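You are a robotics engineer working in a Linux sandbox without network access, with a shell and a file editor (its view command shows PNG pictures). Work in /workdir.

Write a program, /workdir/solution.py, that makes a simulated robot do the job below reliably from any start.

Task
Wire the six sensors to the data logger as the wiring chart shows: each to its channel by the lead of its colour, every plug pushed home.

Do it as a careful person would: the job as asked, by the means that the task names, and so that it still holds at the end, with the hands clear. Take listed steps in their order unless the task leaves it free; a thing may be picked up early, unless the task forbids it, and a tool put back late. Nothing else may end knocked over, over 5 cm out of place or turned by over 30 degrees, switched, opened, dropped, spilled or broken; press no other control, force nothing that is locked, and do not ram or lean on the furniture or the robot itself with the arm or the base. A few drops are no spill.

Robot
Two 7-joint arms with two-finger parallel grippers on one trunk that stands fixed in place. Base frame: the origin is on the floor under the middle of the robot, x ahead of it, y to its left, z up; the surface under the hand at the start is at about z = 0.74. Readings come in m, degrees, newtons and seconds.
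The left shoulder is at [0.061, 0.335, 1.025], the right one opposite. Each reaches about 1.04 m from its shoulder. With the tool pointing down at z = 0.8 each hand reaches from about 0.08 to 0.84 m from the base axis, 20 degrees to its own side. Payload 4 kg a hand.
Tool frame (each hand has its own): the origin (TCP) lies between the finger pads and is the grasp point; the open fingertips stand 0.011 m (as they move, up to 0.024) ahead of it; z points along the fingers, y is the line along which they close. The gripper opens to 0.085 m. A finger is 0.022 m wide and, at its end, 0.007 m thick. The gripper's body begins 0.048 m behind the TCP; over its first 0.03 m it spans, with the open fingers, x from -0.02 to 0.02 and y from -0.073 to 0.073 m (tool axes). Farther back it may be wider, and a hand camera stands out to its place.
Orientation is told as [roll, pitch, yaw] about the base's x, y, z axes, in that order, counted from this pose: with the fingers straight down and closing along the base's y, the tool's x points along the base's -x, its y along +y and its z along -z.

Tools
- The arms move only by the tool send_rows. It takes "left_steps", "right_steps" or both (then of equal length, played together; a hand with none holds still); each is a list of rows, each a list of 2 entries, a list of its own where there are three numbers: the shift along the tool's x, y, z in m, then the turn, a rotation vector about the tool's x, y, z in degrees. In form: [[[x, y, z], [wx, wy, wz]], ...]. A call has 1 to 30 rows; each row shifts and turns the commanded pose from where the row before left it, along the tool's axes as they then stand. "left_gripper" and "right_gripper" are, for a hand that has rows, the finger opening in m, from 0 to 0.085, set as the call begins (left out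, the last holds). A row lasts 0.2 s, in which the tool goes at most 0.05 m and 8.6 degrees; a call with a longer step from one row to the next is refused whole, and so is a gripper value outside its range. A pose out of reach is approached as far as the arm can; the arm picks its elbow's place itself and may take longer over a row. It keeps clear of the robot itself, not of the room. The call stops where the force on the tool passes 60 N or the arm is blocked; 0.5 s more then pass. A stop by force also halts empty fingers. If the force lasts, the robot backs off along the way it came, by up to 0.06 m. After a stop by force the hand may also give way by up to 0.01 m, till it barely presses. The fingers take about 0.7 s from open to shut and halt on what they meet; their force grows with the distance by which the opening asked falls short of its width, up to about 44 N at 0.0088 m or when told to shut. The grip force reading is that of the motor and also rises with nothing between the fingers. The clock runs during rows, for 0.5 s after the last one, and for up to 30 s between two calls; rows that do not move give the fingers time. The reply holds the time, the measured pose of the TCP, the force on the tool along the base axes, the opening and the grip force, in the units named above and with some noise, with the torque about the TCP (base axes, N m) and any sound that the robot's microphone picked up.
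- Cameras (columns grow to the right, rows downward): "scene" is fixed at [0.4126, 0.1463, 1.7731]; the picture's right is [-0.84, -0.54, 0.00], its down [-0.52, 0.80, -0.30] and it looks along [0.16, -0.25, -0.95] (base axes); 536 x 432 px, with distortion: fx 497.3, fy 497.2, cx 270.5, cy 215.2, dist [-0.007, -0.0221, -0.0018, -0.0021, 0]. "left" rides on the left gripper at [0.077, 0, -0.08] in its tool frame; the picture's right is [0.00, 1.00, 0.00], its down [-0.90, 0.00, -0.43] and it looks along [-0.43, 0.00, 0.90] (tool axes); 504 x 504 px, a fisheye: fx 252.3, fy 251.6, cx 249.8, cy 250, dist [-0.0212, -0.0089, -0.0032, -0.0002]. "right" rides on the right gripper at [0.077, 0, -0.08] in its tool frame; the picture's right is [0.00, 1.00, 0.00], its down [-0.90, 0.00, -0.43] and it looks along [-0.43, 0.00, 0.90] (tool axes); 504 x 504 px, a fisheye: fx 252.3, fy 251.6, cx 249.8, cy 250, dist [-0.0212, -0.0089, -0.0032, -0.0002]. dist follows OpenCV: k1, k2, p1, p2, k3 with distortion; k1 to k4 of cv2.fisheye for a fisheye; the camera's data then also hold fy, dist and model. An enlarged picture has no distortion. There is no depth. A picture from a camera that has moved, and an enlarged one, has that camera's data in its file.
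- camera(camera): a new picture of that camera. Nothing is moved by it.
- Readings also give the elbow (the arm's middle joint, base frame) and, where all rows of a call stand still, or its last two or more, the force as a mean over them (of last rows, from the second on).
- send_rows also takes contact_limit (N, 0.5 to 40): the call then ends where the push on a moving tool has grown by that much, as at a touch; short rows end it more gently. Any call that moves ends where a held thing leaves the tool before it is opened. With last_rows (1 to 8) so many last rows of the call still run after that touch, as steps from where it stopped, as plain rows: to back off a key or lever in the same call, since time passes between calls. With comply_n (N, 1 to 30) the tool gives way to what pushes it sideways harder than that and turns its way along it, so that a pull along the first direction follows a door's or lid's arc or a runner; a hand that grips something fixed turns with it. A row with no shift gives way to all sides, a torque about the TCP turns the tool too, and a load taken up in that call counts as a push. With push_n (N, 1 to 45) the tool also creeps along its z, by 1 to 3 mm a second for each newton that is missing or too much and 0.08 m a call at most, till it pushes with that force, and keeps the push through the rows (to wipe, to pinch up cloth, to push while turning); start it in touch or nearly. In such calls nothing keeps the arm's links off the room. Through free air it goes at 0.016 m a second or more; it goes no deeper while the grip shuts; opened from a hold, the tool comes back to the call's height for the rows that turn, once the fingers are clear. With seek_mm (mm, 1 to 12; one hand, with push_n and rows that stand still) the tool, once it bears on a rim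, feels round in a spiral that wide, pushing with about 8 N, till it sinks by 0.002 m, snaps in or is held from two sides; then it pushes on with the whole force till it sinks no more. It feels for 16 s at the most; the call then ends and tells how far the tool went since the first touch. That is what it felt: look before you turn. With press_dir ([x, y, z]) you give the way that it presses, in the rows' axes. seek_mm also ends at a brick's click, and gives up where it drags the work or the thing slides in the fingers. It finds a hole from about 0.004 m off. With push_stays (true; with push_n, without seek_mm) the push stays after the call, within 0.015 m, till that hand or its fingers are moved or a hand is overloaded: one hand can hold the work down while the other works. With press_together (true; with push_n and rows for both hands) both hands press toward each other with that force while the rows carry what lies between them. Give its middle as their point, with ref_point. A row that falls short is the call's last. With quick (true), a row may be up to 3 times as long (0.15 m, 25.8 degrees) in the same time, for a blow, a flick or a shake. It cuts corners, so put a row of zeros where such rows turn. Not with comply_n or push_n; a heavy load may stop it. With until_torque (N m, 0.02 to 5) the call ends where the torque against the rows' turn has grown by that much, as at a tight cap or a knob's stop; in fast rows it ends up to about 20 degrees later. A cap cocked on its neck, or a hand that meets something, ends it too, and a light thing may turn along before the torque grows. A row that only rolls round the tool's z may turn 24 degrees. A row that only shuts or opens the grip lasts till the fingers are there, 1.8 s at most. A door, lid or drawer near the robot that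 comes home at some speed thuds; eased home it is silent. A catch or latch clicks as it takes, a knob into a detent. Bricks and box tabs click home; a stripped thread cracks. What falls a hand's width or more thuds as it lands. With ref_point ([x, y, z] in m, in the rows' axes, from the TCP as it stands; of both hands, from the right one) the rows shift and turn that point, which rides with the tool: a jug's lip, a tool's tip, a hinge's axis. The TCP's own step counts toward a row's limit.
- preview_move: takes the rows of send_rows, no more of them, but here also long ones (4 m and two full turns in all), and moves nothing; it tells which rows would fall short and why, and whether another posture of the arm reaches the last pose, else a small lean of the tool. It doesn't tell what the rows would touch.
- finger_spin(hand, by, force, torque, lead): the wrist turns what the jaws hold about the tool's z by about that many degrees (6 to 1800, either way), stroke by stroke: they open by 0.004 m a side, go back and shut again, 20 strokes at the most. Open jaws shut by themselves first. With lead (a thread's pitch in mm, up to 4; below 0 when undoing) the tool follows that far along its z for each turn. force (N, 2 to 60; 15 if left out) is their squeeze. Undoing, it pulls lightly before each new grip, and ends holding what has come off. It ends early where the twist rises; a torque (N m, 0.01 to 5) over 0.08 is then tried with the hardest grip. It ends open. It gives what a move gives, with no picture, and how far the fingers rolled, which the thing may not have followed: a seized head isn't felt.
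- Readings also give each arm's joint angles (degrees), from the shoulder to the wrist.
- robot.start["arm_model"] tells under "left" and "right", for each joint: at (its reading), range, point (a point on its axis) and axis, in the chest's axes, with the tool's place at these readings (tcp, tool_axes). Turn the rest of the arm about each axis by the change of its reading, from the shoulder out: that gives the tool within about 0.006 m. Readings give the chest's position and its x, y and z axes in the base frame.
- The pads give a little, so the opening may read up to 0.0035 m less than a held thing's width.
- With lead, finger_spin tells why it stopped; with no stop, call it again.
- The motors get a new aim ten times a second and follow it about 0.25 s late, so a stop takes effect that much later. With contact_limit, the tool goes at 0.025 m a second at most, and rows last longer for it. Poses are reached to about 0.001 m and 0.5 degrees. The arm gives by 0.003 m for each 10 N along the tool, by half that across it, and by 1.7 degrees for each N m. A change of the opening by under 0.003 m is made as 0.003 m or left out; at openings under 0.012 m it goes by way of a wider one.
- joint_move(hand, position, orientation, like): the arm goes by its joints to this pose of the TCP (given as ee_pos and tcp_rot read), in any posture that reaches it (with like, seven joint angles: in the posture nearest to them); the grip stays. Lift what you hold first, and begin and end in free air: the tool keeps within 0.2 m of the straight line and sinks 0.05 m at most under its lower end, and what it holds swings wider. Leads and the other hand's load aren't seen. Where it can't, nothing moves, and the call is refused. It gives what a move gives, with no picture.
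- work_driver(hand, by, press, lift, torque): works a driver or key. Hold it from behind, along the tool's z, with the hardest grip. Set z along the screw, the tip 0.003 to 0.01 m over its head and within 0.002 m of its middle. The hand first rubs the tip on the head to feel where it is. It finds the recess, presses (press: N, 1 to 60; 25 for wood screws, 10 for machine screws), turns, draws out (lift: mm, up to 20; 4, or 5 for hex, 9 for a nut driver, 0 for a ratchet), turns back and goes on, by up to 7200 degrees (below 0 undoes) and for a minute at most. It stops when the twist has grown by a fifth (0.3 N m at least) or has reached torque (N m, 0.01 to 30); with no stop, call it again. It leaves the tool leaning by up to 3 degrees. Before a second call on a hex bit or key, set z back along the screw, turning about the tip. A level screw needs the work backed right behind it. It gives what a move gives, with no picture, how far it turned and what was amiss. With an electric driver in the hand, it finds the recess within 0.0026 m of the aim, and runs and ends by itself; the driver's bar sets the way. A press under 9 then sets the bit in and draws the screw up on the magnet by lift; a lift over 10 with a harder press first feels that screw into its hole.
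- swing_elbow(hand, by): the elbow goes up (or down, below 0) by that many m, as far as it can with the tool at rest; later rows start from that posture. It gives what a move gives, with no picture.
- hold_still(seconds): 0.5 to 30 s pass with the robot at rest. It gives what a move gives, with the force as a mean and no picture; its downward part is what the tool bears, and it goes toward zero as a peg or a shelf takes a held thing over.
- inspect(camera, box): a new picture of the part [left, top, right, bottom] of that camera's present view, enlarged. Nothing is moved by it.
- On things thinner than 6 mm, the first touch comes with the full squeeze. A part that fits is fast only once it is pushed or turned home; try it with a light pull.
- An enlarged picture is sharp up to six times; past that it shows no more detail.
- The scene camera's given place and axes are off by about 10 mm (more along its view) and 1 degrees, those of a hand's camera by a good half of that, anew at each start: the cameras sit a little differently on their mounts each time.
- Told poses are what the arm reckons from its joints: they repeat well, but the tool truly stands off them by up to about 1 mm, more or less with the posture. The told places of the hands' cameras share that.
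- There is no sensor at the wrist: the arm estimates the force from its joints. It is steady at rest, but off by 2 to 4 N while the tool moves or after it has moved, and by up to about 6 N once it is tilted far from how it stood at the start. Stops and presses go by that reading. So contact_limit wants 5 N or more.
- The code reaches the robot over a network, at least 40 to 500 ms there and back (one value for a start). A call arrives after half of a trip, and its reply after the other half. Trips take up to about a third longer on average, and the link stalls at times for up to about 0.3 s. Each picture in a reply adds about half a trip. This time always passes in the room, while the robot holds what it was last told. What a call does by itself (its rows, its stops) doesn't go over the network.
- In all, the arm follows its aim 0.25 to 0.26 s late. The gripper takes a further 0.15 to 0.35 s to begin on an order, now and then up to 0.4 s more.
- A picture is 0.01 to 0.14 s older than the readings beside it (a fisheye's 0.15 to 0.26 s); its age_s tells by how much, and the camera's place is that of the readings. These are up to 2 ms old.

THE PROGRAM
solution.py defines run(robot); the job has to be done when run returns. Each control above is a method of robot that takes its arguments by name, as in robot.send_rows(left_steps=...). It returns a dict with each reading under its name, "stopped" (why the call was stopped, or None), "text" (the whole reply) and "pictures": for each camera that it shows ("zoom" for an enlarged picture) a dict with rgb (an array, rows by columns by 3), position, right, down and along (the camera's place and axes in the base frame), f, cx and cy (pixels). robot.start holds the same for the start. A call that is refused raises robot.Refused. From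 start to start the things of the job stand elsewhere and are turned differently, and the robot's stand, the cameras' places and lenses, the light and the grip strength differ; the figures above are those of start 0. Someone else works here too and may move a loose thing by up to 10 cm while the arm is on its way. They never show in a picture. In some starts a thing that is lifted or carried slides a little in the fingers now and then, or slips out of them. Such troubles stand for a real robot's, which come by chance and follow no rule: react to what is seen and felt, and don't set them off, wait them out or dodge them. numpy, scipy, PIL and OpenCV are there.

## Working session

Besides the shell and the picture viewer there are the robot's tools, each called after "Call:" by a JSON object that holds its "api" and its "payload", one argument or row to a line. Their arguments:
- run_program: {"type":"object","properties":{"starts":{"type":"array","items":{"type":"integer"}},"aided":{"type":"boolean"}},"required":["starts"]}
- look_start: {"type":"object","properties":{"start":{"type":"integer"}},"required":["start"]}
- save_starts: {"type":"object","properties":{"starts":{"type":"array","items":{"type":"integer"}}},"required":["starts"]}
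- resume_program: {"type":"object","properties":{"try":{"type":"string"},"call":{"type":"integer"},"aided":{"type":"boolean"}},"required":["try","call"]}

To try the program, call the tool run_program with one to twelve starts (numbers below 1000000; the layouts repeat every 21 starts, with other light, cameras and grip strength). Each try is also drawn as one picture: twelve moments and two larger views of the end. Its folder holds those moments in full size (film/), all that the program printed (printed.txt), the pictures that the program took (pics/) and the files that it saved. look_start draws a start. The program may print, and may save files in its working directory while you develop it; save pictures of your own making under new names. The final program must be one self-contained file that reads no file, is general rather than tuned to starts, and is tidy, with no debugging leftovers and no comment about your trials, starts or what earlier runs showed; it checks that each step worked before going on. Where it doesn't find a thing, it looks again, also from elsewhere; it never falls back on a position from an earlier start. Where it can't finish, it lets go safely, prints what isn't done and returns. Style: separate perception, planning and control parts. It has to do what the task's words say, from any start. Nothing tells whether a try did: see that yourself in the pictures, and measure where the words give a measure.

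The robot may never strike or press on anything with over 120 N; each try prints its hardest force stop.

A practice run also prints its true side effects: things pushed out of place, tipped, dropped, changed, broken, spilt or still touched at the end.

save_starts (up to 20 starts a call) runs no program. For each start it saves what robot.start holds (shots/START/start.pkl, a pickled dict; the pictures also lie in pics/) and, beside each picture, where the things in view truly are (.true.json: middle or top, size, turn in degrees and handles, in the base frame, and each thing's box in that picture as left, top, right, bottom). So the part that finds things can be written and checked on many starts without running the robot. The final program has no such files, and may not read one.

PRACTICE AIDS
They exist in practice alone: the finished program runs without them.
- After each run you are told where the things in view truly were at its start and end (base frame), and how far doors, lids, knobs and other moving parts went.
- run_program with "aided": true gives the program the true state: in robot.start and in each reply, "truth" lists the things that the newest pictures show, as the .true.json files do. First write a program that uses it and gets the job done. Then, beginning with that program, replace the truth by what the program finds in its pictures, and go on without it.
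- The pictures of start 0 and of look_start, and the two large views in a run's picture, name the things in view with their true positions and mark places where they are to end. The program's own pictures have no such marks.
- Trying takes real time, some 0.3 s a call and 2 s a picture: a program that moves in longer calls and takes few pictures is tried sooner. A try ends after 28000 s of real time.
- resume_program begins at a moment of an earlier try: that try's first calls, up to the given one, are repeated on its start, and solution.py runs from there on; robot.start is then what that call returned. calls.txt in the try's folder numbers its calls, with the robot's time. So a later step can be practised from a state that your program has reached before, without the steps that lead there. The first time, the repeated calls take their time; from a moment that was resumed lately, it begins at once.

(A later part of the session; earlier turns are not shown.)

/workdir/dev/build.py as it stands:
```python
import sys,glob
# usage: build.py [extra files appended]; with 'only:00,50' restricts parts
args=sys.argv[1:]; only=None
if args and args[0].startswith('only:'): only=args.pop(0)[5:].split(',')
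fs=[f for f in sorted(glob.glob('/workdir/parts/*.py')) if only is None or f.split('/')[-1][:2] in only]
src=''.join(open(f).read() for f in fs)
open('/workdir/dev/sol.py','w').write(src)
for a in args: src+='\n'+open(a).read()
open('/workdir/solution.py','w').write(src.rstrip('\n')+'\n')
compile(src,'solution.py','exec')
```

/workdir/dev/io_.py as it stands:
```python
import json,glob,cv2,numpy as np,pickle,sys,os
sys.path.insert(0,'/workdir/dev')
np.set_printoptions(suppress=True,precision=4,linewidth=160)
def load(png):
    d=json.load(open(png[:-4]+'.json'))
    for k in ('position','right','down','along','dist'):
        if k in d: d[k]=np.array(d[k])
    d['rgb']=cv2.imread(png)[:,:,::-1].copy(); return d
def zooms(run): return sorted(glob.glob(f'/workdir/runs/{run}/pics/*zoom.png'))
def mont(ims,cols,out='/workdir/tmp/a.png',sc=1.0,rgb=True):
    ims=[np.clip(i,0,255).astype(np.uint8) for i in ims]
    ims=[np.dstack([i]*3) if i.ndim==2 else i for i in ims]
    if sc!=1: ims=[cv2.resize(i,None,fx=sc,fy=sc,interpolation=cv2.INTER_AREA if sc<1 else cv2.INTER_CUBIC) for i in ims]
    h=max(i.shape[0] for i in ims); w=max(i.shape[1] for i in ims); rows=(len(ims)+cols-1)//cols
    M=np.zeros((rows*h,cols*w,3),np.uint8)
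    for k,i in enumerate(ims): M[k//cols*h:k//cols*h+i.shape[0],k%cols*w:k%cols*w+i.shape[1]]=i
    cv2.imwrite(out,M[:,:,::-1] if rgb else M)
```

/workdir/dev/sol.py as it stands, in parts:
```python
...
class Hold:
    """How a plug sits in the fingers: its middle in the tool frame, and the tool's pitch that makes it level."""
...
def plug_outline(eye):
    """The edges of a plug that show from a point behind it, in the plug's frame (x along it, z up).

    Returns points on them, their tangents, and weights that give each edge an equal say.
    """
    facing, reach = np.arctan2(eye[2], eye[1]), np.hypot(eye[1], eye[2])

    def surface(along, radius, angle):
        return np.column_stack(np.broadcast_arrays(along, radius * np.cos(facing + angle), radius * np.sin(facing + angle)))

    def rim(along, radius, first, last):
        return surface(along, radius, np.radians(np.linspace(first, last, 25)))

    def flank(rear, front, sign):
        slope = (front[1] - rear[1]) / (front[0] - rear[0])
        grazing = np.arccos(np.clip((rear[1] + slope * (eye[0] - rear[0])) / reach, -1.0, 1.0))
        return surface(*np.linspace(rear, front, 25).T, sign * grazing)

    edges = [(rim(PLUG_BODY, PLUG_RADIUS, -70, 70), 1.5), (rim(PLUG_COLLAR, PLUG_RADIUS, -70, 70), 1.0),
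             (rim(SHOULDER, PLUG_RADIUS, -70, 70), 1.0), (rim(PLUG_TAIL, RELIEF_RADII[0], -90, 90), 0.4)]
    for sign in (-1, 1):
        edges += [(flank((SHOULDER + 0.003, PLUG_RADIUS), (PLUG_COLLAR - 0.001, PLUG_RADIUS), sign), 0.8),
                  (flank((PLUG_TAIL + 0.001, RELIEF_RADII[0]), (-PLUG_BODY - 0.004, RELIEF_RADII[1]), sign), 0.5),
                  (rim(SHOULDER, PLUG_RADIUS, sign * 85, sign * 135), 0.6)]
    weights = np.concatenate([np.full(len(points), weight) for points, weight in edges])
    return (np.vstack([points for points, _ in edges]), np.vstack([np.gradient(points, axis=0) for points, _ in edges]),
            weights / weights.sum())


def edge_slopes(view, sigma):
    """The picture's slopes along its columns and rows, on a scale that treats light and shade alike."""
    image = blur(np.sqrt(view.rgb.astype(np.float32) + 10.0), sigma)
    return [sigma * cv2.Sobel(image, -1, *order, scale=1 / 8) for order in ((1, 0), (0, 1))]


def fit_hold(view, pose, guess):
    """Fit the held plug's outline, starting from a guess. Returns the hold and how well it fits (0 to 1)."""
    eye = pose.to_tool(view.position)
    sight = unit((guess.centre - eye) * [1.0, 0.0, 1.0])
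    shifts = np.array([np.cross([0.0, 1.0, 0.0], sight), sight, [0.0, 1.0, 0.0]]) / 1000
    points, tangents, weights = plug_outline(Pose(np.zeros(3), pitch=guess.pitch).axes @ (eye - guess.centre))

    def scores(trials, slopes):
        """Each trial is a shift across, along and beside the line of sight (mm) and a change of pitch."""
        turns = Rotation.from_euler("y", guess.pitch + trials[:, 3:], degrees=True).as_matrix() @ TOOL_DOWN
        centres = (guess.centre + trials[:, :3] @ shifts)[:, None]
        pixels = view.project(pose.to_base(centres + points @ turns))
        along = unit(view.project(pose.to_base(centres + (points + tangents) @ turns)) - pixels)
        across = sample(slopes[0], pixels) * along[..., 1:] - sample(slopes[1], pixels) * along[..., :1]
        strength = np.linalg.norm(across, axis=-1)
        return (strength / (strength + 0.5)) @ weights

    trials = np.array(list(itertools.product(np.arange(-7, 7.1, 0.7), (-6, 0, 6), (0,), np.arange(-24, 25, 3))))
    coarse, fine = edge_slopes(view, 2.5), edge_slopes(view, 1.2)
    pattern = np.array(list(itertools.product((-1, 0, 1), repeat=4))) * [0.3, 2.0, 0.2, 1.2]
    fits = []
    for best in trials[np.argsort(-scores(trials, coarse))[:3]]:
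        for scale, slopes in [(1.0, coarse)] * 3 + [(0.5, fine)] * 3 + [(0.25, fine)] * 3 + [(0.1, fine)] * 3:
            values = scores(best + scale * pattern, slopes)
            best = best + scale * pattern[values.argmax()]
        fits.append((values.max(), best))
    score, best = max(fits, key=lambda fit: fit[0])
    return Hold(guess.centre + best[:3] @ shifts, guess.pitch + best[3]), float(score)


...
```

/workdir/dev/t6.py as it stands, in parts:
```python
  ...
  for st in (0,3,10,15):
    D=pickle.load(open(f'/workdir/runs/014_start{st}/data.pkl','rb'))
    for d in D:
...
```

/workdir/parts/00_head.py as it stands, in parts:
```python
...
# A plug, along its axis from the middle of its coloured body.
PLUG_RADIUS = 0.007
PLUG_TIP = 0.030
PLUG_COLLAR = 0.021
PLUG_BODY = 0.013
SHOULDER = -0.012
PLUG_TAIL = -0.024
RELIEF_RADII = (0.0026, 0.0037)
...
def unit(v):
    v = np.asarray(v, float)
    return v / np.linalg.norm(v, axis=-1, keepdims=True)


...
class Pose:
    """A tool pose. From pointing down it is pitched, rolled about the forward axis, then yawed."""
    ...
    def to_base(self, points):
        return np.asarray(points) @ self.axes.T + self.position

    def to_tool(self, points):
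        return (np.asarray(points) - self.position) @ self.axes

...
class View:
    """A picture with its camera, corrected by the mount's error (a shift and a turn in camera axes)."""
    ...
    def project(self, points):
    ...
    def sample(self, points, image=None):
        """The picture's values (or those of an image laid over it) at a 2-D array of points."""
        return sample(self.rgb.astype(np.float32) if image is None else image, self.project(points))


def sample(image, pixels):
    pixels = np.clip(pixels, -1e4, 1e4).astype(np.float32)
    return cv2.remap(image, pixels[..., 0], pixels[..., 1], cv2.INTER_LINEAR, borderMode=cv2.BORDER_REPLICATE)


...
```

View /workdir/tmp/a.png

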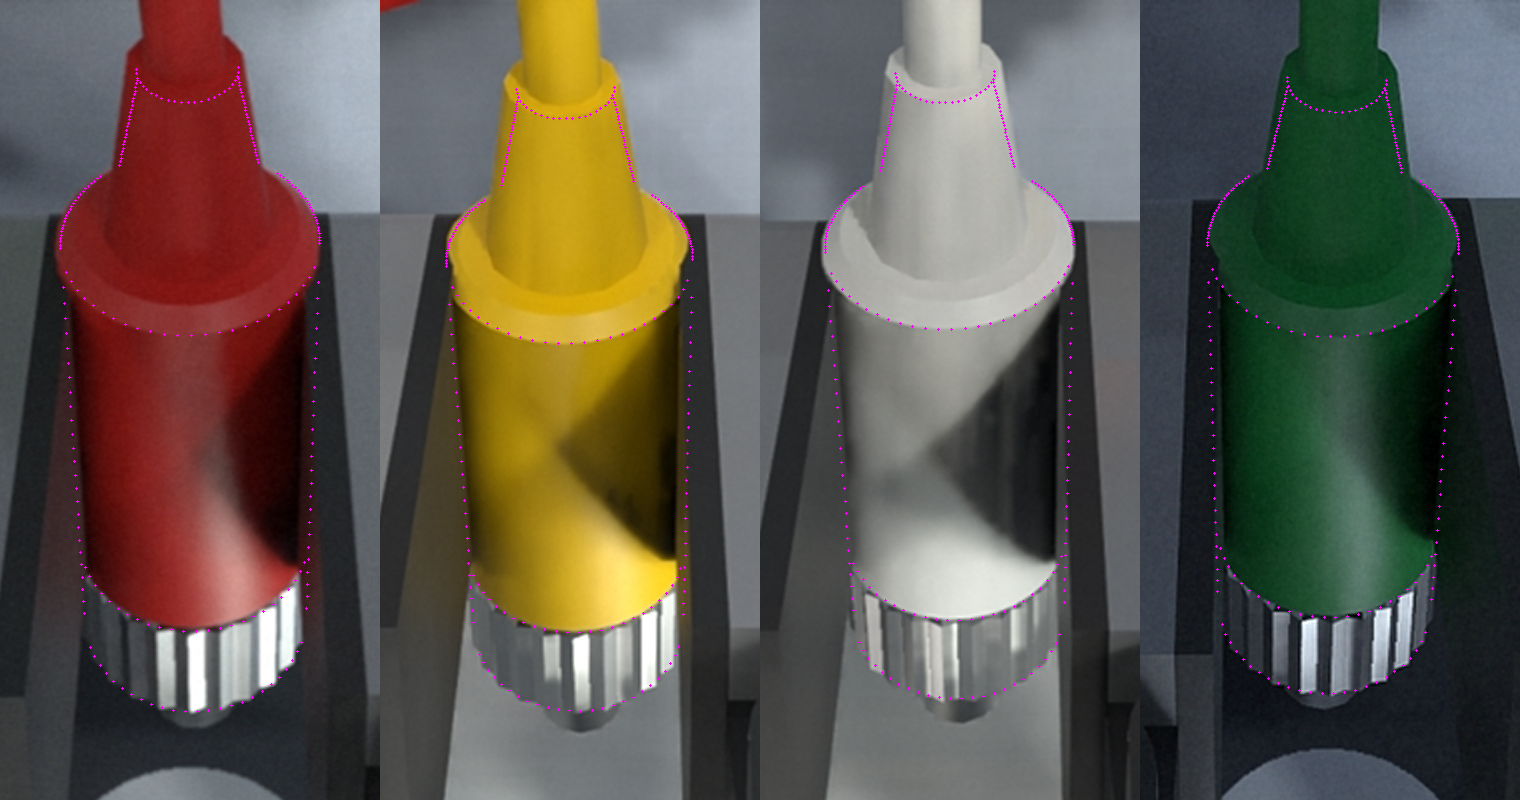

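```bash
cd /workdir && python - <<'EOF'
p='parts/35_held.py'; s=open(p).read()
i=s.index("    edges = [(rim("); j=s.index("    weights = np.concatenate([np.full")
s=s[:i]+'''    edges = [(rim(PLUG_BODY, PLUG_RADIUS, -65, 65), 1.5), (rim(PLUG_COLLAR, COLLAR_RADIUS, -65, 65), 1.0),
             (rim(SHOULDER, PLUG_RADIUS, -70, 70), 1.0)]
    for sign in (-1, 1):
        edges += [(flank((PLUG_TAIL, RELIEF_RADII[0]), (-0.0185, RELIEF_RADII[1]), sign), 0.6),
                  (rim(PLUG_TAIL, RELIEF_RADII[0], sign * 100, sign * 130), 0.2),
                  (rim(SHOULDER, PLUG_RADIUS, sign * 80, sign * 135), 0.9)]
'''+s[j:]
s=s.replace("(-6, 0, 6), (0,), np.arange(-24, 25, 3))","(-5, 0, 5), np.arange(-2.4, 2.5, 0.8), np.arange(-24, 25, 4))")
open(p,'w').write(s)
EOF
sed -i 's/^RELIEF_RADII = .*/RELIEF_RADII = (0.003, 0.0037)\nCOLLAR_RADIUS = 0.007/' parts/00_head.py; python dev/build.py; cd dev; cat > t7.py <<'EOF'
from io_ import *
import sol
from sol import *
items=[]
for st in (0,3,10,15):
    D=pickle.load(open(f'/workdir/runs/014_start{st}/data.pkl','rb'))
    for d in D:
        if d['tag'] not in('stand',) or d['opening']<.01 or (st,d['colour'])==(3,'green'): continue
        v=View(d['pic'],d['err']); pose=Pose(**d['pose'])
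        h,s=fit_hold(v,pose,Hold(d['held'],-10.))
        eye=pose.to_tool(v.position); r=h.centre-eye
        c=eye+r*(d['held'][2]-eye[2])/r[2]
        items.append([v,pose,c,edge_slopes(v,1.2),eye])
def score(it,c,pitch=-10.):
    v,pose,_,sl,eye=it; T=Pose(np.zeros(3),pitch=pitch).axes
    p,t,w=sol.plug_outline(T@(eye-c))
    px=v.project(pose.to_base(c+p@T))[None]; al=unit(v.project(pose.to_base(c+(p+t)@T))[None]-px)
    a=np.linalg.norm(sample(sl[0],px)*al[...,1:]-sample(sl[1],px)*al[...,:1],axis=-1)[0]
    return (a/(a+.5))@w
def total(): return np.mean([score(it,it[2]) for it in items])
def get(n): return sol.RELIEF_RADII[int(n[1])] if n[0]=='R' else getattr(sol,n)
def put(n,x):
    if n[0]=='R': r=list(sol.RELIEF_RADII); r[int(n[1])]=x; sol.RELIEF_RADII=tuple(r)
    else: setattr(sol,n,x)
for rnd in range(5):
    for it in items:
        c=it[2]; it[2]=max((c+np.array([a,b,0])*1e-4 for a in (-3,-1,0,1,3) for b in (-1,0,1)),key=lambda c:score(it,c))
    for n,span in (('SHOULDER',1),('PLUG_BODY',1),('PLUG_RADIUS',.3),('COLLAR_RADIUS',.4),('PLUG_TAIL',2),('R0',.5),('R1',.6)):
        x0=get(n); best=[]
        for x in x0+np.linspace(-span,span,11)/1000/(1+rnd): put(n,x); best.append((total(),x))
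        put(n,max(best)[1])
    print(round(total(),3),{n:round(get(n)*1000,2) for n in ('SHOULDER','PLUG_BODY','PLUG_RADIUS','COLLAR_RADIUS','PLUG_TAIL','R0','R1')})
print([round(it[2][0]*1000,1) for it in items])
EOF
python t7.py
```

```text
0.639 {'SHOULDER': np.float64(-11.8), 'PLUG_BODY': np.float64(12.0), 'PLUG_RADIUS': np.float64(7.0), 'COLLAR_RADIUS': np.float64(6.6), 'PLUG_TAIL': np.float64(-23.6), 'R0': np.float64(3.0), 'R1': np.float64(3.7)}
0.662 {'SHOULDER': np.float64(-11.7), 'PLUG_BODY': np.float64(12.0), 'PLUG_RADIUS': np.float64(7.0), 'COLLAR_RADIUS': np.float64(6.4), 'PLUG_TAIL': np.float64(-23.6), 'R0': np.float64(3.0), 'R1': np.float64(3.7)}
0.664 {'SHOULDER': np.float64(-11.7), 'PLUG_BODY': np.float64(12.07), 'PLUG_RADIUS': np.float64(7.0), 'COLLAR_RADIUS': np.float64(6.35), 'PLUG_TAIL': np.float64(-23.6), 'R0': np.float64(3.0), 'R1': np.float64(3.7)}
0.664 {'SHOULDER': np.float64(-11.7), 'PLUG_BODY': np.float64(12.07), 'PLUG_RADIUS': np.float64(7.0), 'COLLAR_RADIUS': np.float64(6.35), 'PLUG_TAIL': np.float64(-23.7), 'R0': np.float64(2.98), 'R1': np.float64(3.7)}
0.664 {'SHOULDER': np.float64(-11.7), 'PLUG_BODY': np.float64(12.07), 'PLUG_RADIUS': np.float64(6.99), 'COLLAR_RADIUS': np.float64(6.35), 'PLUG_TAIL': np.float64(-23.7), 'R0': np.float64(2.98), 'R1': np.float64(3.7)}
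[np.float64(-0.1), np.float64(-2.0), np.float64(-1.5), np.float64(-0.1), np.float64(0.1), np.float64(-0.4), np.float64(-0.2), np.float64(0.6), np.float64(-0.7), np.float64(-0.8), np.float64(-2.8), np.float64(-1.7), np.float64(-1.5), np.float64(-0.4), np.float64(-1.4), np.float64(-0.7), np.float64(-0.7), np.float64(-1.8), np.float64(-1.1), np.float64(-0.5), np.float64(-1.3)]
```

```bash
cd /workdir && ls && wc -l parts/* && cat parts/00_head.py
```

```text
dev
parts
pics
runs
shots
solution.py
start0
tmp
  179 parts/00_head.py
  200 parts/10_sockets.py
  123 parts/20_chart.py
  127 parts/30_table.py
   83 parts/35_held.py
   39 parts/40_planning.py
  114 parts/50_control.py
   91 parts/60_job.py
  956 total
"""Wire six sensors to a data logger, as the wiring chart behind it shows.

The program surveys the sockets (which also calibrates the hand cameras), reads
the chart, and then repeats: map the table, choose a move, take a plug, measure
how it sits in the fingers and push it home. It ends by checking every socket.

Parts: geometry, perception, planning, control, and the job that ties them together.
Lengths are in metres and angles in degrees, in the base frame unless said otherwise.
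"""
import itertools
from dataclasses import dataclass, field, replace

import cv2
import numpy as np
from scipy import ndimage
from scipy.optimize import least_squares, linear_sum_assignment, minimize
from scipy.spatial import cKDTree
from scipy.spatial.transform import Rotation

HANDS = ("left", "right")
SIDE = {"left": 1.0, "right": -1.0}
OTHER = {"left": "right", "right": "left"}
COLOURS = ("red", "orange", "yellow", "green", "blue", "white")

# The bench and its sockets.
TABLE_Z = 0.74
SOCKET_HEIGHT = 0.045
RING_RADIUS = {"channel": 0.0082, "sensor": 0.0103}
HOLE_RADIUS = 0.0033
BRACKET_DEPTH = 0.026

# A plug, along its axis from the middle of its coloured body.
PLUG_RADIUS = 0.007
PLUG_TIP = 0.030
PLUG_COLLAR = 0.021
PLUG_BODY = 0.013
SHOULDER = -0.012
PLUG_TAIL = -0.024
RELIEF_RADII = (0.003, 0.0037)
COLLAR_RADIUS = 0.007
CABLE_RADIUS = 0.002
CABLE_LENGTH = 0.43

# The hand, in its tool frame.
FINGERTIP = 0.024
FINGER_HALF_WIDTH = 0.011
FINGER_THICKNESS = 0.007
CAMERA_MOUNT = np.array([0.077, 0.0, -0.08])
CAMERA_AXES = np.array([[0.0, 1.0, 0.0], [-0.902, 0.0, -0.4317], [-0.4317, 0.0, 0.902]]).T


# =============================================================================
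# Geometry
# =============================================================================

TOOL_DOWN = np.diag([-1.0, 1.0, -1.0])
UP = np.array([0.0, 0.0, 1.0])


def unit(v):
    v = np.asarray(v, float)
    return v / np.linalg.norm(v, axis=-1, keepdims=True)


def wrap(angle):
    return (angle + 180.0) % 360.0 - 180.0


def direction(heading):
    """The level unit vector of a heading."""
    a = np.radians(heading)
    return np.array([np.cos(a), np.sin(a), 0.0])


def heading_of(v):
    return float(np.degrees(np.arctan2(v[1], v[0])))


@dataclass
class Pose:
    """A tool pose. From pointing down it is pitched, rolled about the forward axis, then yawed."""
    position: np.ndarray
    yaw: float = 0.0
    pitch: float = 0.0
    roll: float = 0.0

    def __post_init__(self):
        self.position = np.array(self.position, float)

    @property
    def axes(self):
        return Rotation.from_euler("ZXY", [self.yaw, self.roll, self.pitch], degrees=True).as_matrix() @ TOOL_DOWN

    @classmethod
    def from_axes(cls, position, axes, near_yaw=0.0):
        yaw, roll, pitch = Rotation.from_matrix(axes @ TOOL_DOWN).as_euler("ZXY", degrees=True)
        return cls(position, near_yaw + wrap(yaw - near_yaw), pitch, roll)

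    @classmethod
    def placing(cls, tool_point, at, yaw=0.0, pitch=0.0, roll=0.0):
        """The pose that puts a point of the tool at a place."""
        pose = cls(at, yaw, pitch, roll)
        return pose.shifted(-pose.axes @ tool_point)

    def shifted(self, by):
        return replace(self, position=self.position + by)

    def at_height(self, z):
        return self.shifted(UP * (z - self.position[2]))

    def to_base(self, points):
        return np.asarray(points) @ self.axes.T + self.position

    def to_tool(self, points):
        return (np.asarray(points) - self.position) @ self.axes

    def angle_to(self, other):
        return float(np.linalg.norm([other.yaw - self.yaw, other.pitch - self.pitch, other.roll - self.roll]))

    def towards(self, other, part):
        return Pose(self.position + part * (other.position - self.position),
                    self.yaw + part * (other.yaw - self.yaw),
                    self.pitch + part * (other.pitch - self.pitch),
                    self.roll + part * (other.roll - self.roll))


class View:
    """A picture with its camera, corrected by the mount's error (a shift and a turn in camera axes)."""

    def __init__(self, picture, mount_error=np.zeros(6)):
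        self.picture = picture
        self.rgb = picture["rgb"]
        told = np.stack([picture["right"], picture["down"], picture["along"]], axis=1)
        self.position = picture["position"] + told @ mount_error[:3]
        self.axes = told @ Rotation.from_rotvec(mount_error[3:]).as_matrix()
        self.focal = np.array([picture["f"], picture.get("fy", picture["f"])])
        self.centre = np.array([picture["cx"], picture["cy"]])
        self.fisheye = picture["dist"] if picture.get("model") == "fisheye" else None

    def project(self, points):
        local = (np.asarray(points) - self.position) @ self.axes
        if self.fisheye is None:
            return local[..., :2] / np.maximum(local[..., 2:], 1e-6) * self.focal + self.centre
        off_axis = np.maximum(np.linalg.norm(local[..., :2], axis=-1, keepdims=True), 1e-9)
        angle = np.arctan2(off_axis, local[..., 2:])
        bent = angle * (1 + sum(k * angle ** (2 * i + 2) for i, k in enumerate(self.fisheye)))
        return local[..., :2] / off_axis * bent * self.focal + self.centre

    def rays(self, pixels):
        """Unit rays through the pixels of an enlarged (undistorted) picture."""
        flat = (np.asarray(pixels, float) - self.centre) / self.focal
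        return unit(np.concatenate([flat, np.ones_like(flat[..., :1])], axis=-1) @ self.axes.T)

    def on_plane(self, pixels, point, normal):
        rays = self.rays(pixels)
        return self.position + rays * (np.dot(point - self.position, normal) / (rays @ normal))[..., None]

    def covers(self, points, margin=1.0):
        pixels = self.project(points)
        return np.all((pixels >= margin) & (pixels <= np.array(self.rgb.shape[1::-1]) - 1 - margin), axis=-1)

    def sample(self, points, image=None):
        """The picture's values (or those of an image laid over it) at a 2-D array of points."""
        return sample(self.rgb.astype(np.float32) if image is None else image, self.project(points))


def sample(image, pixels):
    pixels = np.clip(pixels, -1e4, 1e4).astype(np.float32)
    return cv2.remap(image, pixels[..., 0], pixels[..., 1], cv2.INTER_LINEAR, borderMode=cv2.BORDER_REPLICATE)


def grid(origin, row_axis, rows, column_axis, columns):
    """Points origin + row * row_axis + column * column_axis."""
    return origin + rows[:, None, None] * row_axis + columns[None, :, None] * column_axis


def blur(image, sigma):
    return cv2.GaussianBlur(image, (0, 0), sigma)
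```

```bash
cd /workdir && cat parts/10_sockets.py parts/30_table.py
```

```text
# =============================================================================
# Perception: sockets and camera calibration
# =============================================================================

@dataclass(eq=False)
class Socket:
    kind: str
    position: np.ndarray
    colour: str = ""
    label: np.ndarray = None


@dataclass
class Row:
    """The sockets from left to right, and the common plane of their faces."""
    sockets: list
    centre: np.ndarray
    heading: float
    table_depth: float = 0.0

    @property
    def inward(self):
        return direction(self.heading)

    @property
    def leftward(self):
        return direction(self.heading + 90.0)

    @property
    def table_z(self):
        return self.centre[2] - SOCKET_HEIGHT

    def of_kind(self, kind):
        return [s for s in self.sockets if s.kind == kind]

    def of_colour(self, colour):
        return [s for s in self.sockets if s.colour == colour]

    def point(self, out, left, height=0.0):
        """The point so far in front of the faces, left of the logger's middle and above the table."""
        return self.centre - out * self.inward + left * self.leftward + (height - SOCKET_HEIGHT) * UP

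    def out(self, points):
        return (self.centre - points) @ self.inward

    def left(self, points):
        return (points - self.centre) @ self.leftward


def grey_of(view, sigma=0.7):
    return blur(view.rgb.astype(np.float32).mean(axis=2), sigma)


def ring_template(kind):
    """Sample offsets on a socket's face, and the brightness expected at them."""
    outer = RING_RADIUS[kind]
    levels = (0.0, 1.0, 0.0) if kind == "sensor" else (0.0, 0.3, 1.0)
    circles = [(0.001, 6, levels[0]), ((HOLE_RADIUS + outer) / 2, 12, levels[1]),
               (outer - 0.0015, 12, levels[1]), (outer + 0.002, 12, levels[2]), (outer + 0.005, 12, levels[2])]
    offsets, values = [], []
    for radius, count, level in circles:
        for angle in np.arange(count) * 2 * np.pi / count:
            under_digit = kind == "channel" and radius > outer and np.sin(angle) > 0.7
            if not under_digit:
                offsets.append([0.0, radius * np.cos(angle), radius * np.sin(angle)])
                values.append(level)
    return np.array(offsets), unit(np.array(values) - np.mean(values))


def find_rings(view, x_range, y_range):
    """Socket rings that stand in one line across the picture, as (kind, position) pairs."""
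    step = 0.001
    points = grid(UP * (TABLE_Z + SOCKET_HEIGHT), np.eye(3)[0], np.arange(*x_range, step),
                  np.eye(3)[1], np.arange(*y_range, step))
    grey, seen = grey_of(view), view.covers(points, margin=8)
    found = []
    for kind in RING_RADIUS:
        offsets, expected = ring_template(kind)
        values = np.stack([view.sample(points + offset, grey) for offset in offsets], axis=-1)
        values -= values.mean(axis=-1, keepdims=True)
        score = seen * (values @ expected) / np.sqrt((values ** 2).sum(axis=-1) + 4.0 * len(expected))
        peaks = (score == ndimage.maximum_filter(score, 21)) & (score > 0.72)
        found += [(score[i, j], kind, points[i, j]) for i, j in zip(*np.nonzero(peaks))]
    best, best_support = [], 0.0
    for (_, _, a), (_, _, b) in itertools.combinations(found, 2):
        if abs(b[0] - a[0]) < 0.1 * abs(b[1] - a[1]):
            normal = np.cross(unit(b - a), UP)
            line = [ring for ring in found if abs((ring[2] - a) @ normal) < 0.004]
            support = sum(ring[0] - 0.65 for ring in line)
            if support > best_support:
                best, best_support = line, support
    return [(kind, position) for _, kind, position in best]


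def fit_circle(view, centre, inward, radius, sign, reach, skip_top=False):
    """Fit a circular edge on a face (brighter outside for sign 1). Returns its centre, radius and support."""
    angles = np.arange(60) * 2 * np.pi / 60
    if skip_top:
        angles = angles[np.sin(angles) < 0.75]
    spokes = np.outer(np.cos(angles), np.cross(UP, inward)) + np.outer(np.sin(angles), UP)
    grey, count = grey_of(view), len(angles)
    design = np.column_stack([np.cos(angles), np.sin(angles), np.ones(count)])
    for span in (reach, reach / 2, reach / 2):
        offsets = np.linspace(-span, span, 61)
        profiles = view.sample(centre + spokes[:, None] * (radius + offsets)[None, :, None], grey)
        slopes = sign * ndimage.gaussian_filter1d(profiles, 0.0002 / (offsets[1] - offsets[0]), axis=1, order=1)
        peak = slopes.argmax(axis=1)
        strength = slopes[np.arange(count), peak]
        usable = (peak > 0) & (peak < 60) & (strength > 0.25 * np.percentile(strength, 60))
        if usable.sum() < count // 4:
            return centre, radius, 0.0
        fit = least_squares(lambda v: (design @ v - offsets[peak] * 1000)[usable],
                            np.zeros(3), loss="soft_l1", f_scale=0.1)
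        fit = least_squares(lambda v: (design @ v - offsets[peak] * 1000)[usable], fit.x, loss="cauchy", f_scale=0.1)
        centre = centre + (fit.x[0] * np.cross(UP, inward) + fit.x[1] * UP) / 1000
        radius += fit.x[2] / 1000
    return centre, radius, float((np.abs(fit.fun) < 0.3).sum() / count)


def fit_ring(view, kind, centre, inward, reach=0.0025):
    return fit_circle(view, centre, inward, RING_RADIUS[kind], -1.0 if kind == "sensor" else 1.0, reach,
                      skip_top=kind == "channel")


@dataclass
class Sighting:
    """One ring in one picture."""
    hand: str
    picture: dict
    kind: str
    pixel: np.ndarray
    position: np.ndarray


def sight_rings(hand, view, x_range, y_range):
    sightings = []
    for kind, position in find_rings(view, x_range, y_range):
        centre, radius, support = fit_ring(view, kind, position, direction(0.0))
        if support > 0.6 and abs(radius / RING_RADIUS[kind] - 1) < 0.2:
            sightings.append(Sighting(hand, view.picture, kind, view.project(centre), centre))
    return sightings


def group_sightings(sightings, gap):
    """The sightings of each socket, from left to right. Rings seen only once are left out."""
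    groups = []
    for sighting in sorted(sightings, key=lambda s: -s.position[1]):
        if groups and groups[-1][-1].position[1] - sighting.position[1] < gap:
            groups[-1].append(sighting)
        else:
            groups.append([sighting])
    return [group for group in groups if len(group) > 1]


def adjust_row(groups):
    """Solve for the row of sockets and both cameras' mount errors. Returns the row, those errors and the misfit."""
    seen = [(i, sighting) for i, group in enumerate(groups) for sighting in group]
    rough = np.array([np.mean([s.position for s in group], axis=0) for group in groups])

    def unpack(v):
        errors = dict(zip(HANDS, v[:12].reshape(2, 6)))
        x, slope, z = v[12:15]
        return errors, np.column_stack([x + slope * v[15:], v[15:], np.full(len(groups), z)])

    def misfit(v):
        errors, places = unpack(v)
        out = []
        for i, sighting in seen:
            view = View(sighting.picture, errors[sighting.hand])
            metres_per_pixel = np.linalg.norm(places[i] - view.position) / view.focal[0]
            out.append((view.project(places[i]) - sighting.pixel) * metres_per_pixel / 0.0005)
        priors = [v[:12] / np.tile([0.005] * 3 + [0.01] * 3, 2), [(v[14] - TABLE_Z - SOCKET_HEIGHT) / 0.001]]
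        return np.concatenate(out + priors)

    start = np.concatenate([np.zeros(12), [rough[:, 0].mean(), 0.0, TABLE_Z + SOCKET_HEIGHT], rough[:, 1]])
    fit = least_squares(misfit, start, x_scale=0.001, loss="soft_l1")
    errors, places = unpack(fit.x)
    kinds = [max(RING_RADIUS, key=[s.kind for s in group].count) for group in groups]
    sockets = [Socket(kind, place) for kind, place in zip(kinds, places)]
    channels = [s.position for s in sockets if s.kind == "channel"]
    row = Row(sockets, np.mean(channels or places, axis=0), -float(np.degrees(np.arctan(fit.x[13]))))
    return row, errors, 0.0005 * float(np.sqrt(np.mean(fit.fun[:2 * len(seen)] ** 2)))


def solve_row(sightings):
    """The row and the mount errors, or None if the sightings don't give six sensors and six channels.

    The sensors stand far apart, so they are matched first; that corrects the cameras for the channels.
    """
    groups = group_sightings([s for s in sightings if s.kind == "sensor"], gap=0.035)
    if len(groups) < len(COLOURS):
        return None
    row, errors, _ = adjust_row(groups)
    corrected = [replace(s, position=View(s.picture, errors[s.hand]).on_plane(s.pixel, row.centre, row.inward))
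                 for s in sightings]
    in_line = [s for s in corrected if abs(s.position[2] - row.centre[2]) < 0.004]
    row, errors, misfit = adjust_row(group_sightings(in_line, gap=0.012))
    complete = all(len(row.of_kind(kind)) == len(COLOURS) for kind in RING_RADIUS)
    return (row, errors) if complete and misfit < 0.001 else None


# =============================================================================
# Perception: leads on the table
# =============================================================================

@dataclass(eq=False)
class Plug:
    """A plug that lies loose: the middle of its body, and where its pin points."""
    colour: str
    position: np.ndarray
    heading: float
    score: float = 0.0


def find_table_edge(row, views):
    """How far the table reaches out in front of the sockets."""
    outs = np.arange(0.22, 0.44, 0.002)
    points = grid(row.point(0.0, 0.0), -row.inward, outs, row.leftward, np.arange(-0.45, 0.45, 0.005))
    steps = []
    for view in views:
        shade = np.log(view.sample(points).mean(axis=2) + 10.0)
        change = np.abs(ndimage.gaussian_filter1d(shade, 1.0, axis=0, order=1)) * view.covers(points)
        steps.append(change[:, view.covers(points[len(outs) // 2])])
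    profile = np.median(np.hstack(steps), axis=1)
    edges = (profile == ndimage.maximum_filter1d(profile, 7)) & (profile >= min(0.025, profile.max()))
    return float(outs[edges.argmax()])


def lead_shares(image, on_table, step):
    """How far each pixel of a picture of the table shows each lead."""
    image = blur(image, 0.0005 / step)
    table = np.median(image[on_table], axis=0)
    bare = on_table & (np.ptp(image / table, axis=-1) < 0.22)
    stride = max(1, int(round(0.003 / step)))
    nearest = ndimage.distance_transform_edt(~bare[::stride, ::stride], return_distances=False, return_indices=True)
    filled = np.clip(image[::stride, ::stride][tuple(nearest)], 1, 255).astype(np.uint8)
    ground = cv2.resize(blur(cv2.medianBlur(filled, 15).astype(np.float32), 1.0), image.shape[1::-1])
    relative = image / ground
    shares = colour_shares(relative)
    for share in shares.values():
        clear = share[on_table & (share > 0.35)]
        if clear.size * step ** 2 > 0.0002:
            share /= np.percentile(clear, 85)
    tint = np.maximum(np.maximum(0.95 - relative[..., 2], np.ptp(relative, axis=-1) - 0.4), 0.0)
    warmth = np.clip((relative[..., 0] - relative[..., 2]) / 0.04, 0.0, 1.0)
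    shares["white"] = np.clip((relative[..., 0] - 1.02) / 0.25, 0.0, 1.0) * np.clip(1.0 - tint / 0.08, 0.0, 1.0) * warmth
    return {colour: (np.clip(2.5 * share - 0.75, 0.0, 1.0) * on_table).astype(np.float32) for colour, share in shares.items()}


def plug_template():
    """Places around a plug (along, across), weighted by whether its colour is expected there."""
    along, across = (a.ravel() for a in np.meshgrid(np.arange(-0.042, 0.040, 0.001), np.arange(-0.012, 0.0121, 0.001)))
    side = np.abs(across)
    body, tail = np.abs(along) <= PLUG_BODY, along < -PLUG_BODY - 0.002
    taper = np.interp(along, [PLUG_TAIL, -PLUG_BODY], [CABLE_RADIUS, 0.0042])
    regions = [(body & (side < PLUG_RADIUS), 0.65),
               (tail & (side <= taper), 0.35),
               (body & (side > PLUG_RADIUS + 0.0005), -0.45),
               (tail & (along > -0.03) & (side > taper + 0.0015) & (side < 0.009), -0.4),
               ((along > PLUG_BODY + 0.002) & (along < PLUG_COLLAR + 0.002) & (side < PLUG_RADIUS), -0.12),
               ((along > PLUG_TIP + 0.002) & (side < 0.004), -0.15)]
    weights = sum(region * weight / region.sum() for region, weight in regions)
    return np.column_stack([along, across])[weights != 0], weights[weights != 0]


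class TableMap:
    """Where each lead's colour lies on the table, as seen from above by one or more views."""

    TEMPLATE, WEIGHTS = plug_template()

    def __init__(self, row, views, out_range, left_range, step):
        self.row, self.step = row, step
        self.origin = row.point(out_range[0], left_range[1], PLUG_RADIUS)
        self.axes = np.stack([-row.leftward, -row.inward], axis=1)
        self.points = grid(self.origin, -row.inward, np.arange(0, np.ptp(out_range), step),
                           -row.leftward, np.arange(0, np.ptp(left_range), step))
        self.shares = {colour: np.zeros(self.points.shape[:2], np.float32) for colour in COLOURS}
        nearest = np.full(self.points.shape[:2], np.inf)
        outs = row.out(self.points)
        for view in views:
            seen = view.covers(self.points) & (outs > 0.003) & (outs < row.table_depth - 0.004)
            if not seen.any():
                continue
            distance = np.where(seen, np.linalg.norm(self.points - view.position, axis=-1), np.inf)
            for colour, share in lead_shares(view.sample(self.points), seen, step).items():
                self.shares[colour] = np.where(distance < nearest, share, self.shares[colour])
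            nearest = np.minimum(nearest, distance)
        self.shares["white"] *= outs > BRACKET_DEPTH
        self.seen = np.isfinite(nearest).astype(np.float32)

    def at(self, layer, points):
        pixels = (np.asarray(points) - self.origin) @ self.axes / self.step
        return ndimage.map_coordinates(layer, [pixels[..., 1], pixels[..., 0]], order=1)

    def others(self, colour):
        return np.max([share for other, share in self.shares.items() if other != colour], axis=0)

    def find_plugs(self, colour):
        """The likeliest plugs of a colour, best first."""
        own = self.shares[colour]
        evidence = np.maximum(own, 0.45 * self.others(colour))
        thick = blur(own, 0.0045 / self.step)
        peaks = (thick == ndimage.maximum_filter(thick, int(0.012 / self.step))) & (thick > 0.45)
        order = np.argsort(-thick[peaks])[:8]
        plugs = []
        for plug in sorted((self._fit_plug(colour, evidence, p) for p in self.points[peaks][order]), key=lambda p: -p.score):
            if plug.score > 0.5 and all(np.linalg.norm(plug.position - p.position) > 0.0125 for p in plugs):
                plugs.append(plug)
        return plugs

    def _fit_plug(self, colour, evidence, near):
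        def scores(trials):
            """Each trial is a shift in x and y (mm) and a heading."""
            cos, sin = np.cos(np.radians(trials[:, 2:])), np.sin(np.radians(trials[:, 2:]))
            along, across = self.TEMPLATE.T
            points = np.stack([near[0] + trials[:, :1] / 1000 + cos * along - sin * across,
                               near[1] + trials[:, 1:2] / 1000 + sin * along + cos * across], axis=-1)
            return sample(evidence, (points - self.origin[:2]) @ self.axes[:2] / self.step) @ self.WEIGHTS

        trials = np.array([[*(shift * direction(h)[:2]), h] for h in range(0, 360, 10) for shift in range(-9, 10, 3)])
        best = trials[scores(trials).argmax()]
        pattern = np.array(list(itertools.product((-2, -1, 0, 1, 2), repeat=3))) * [1.0, 1.0, 3.0]
        for scale in (1.0, 0.5, 0.25, 0.12):
            trials = best + scale * pattern
            best = trials[scores(trials).argmax()]
        return Plug(colour, near + np.append(best[:2] / 1000, 0.0), float(wrap(best[2])), float(scores(best[None])[0]))
```

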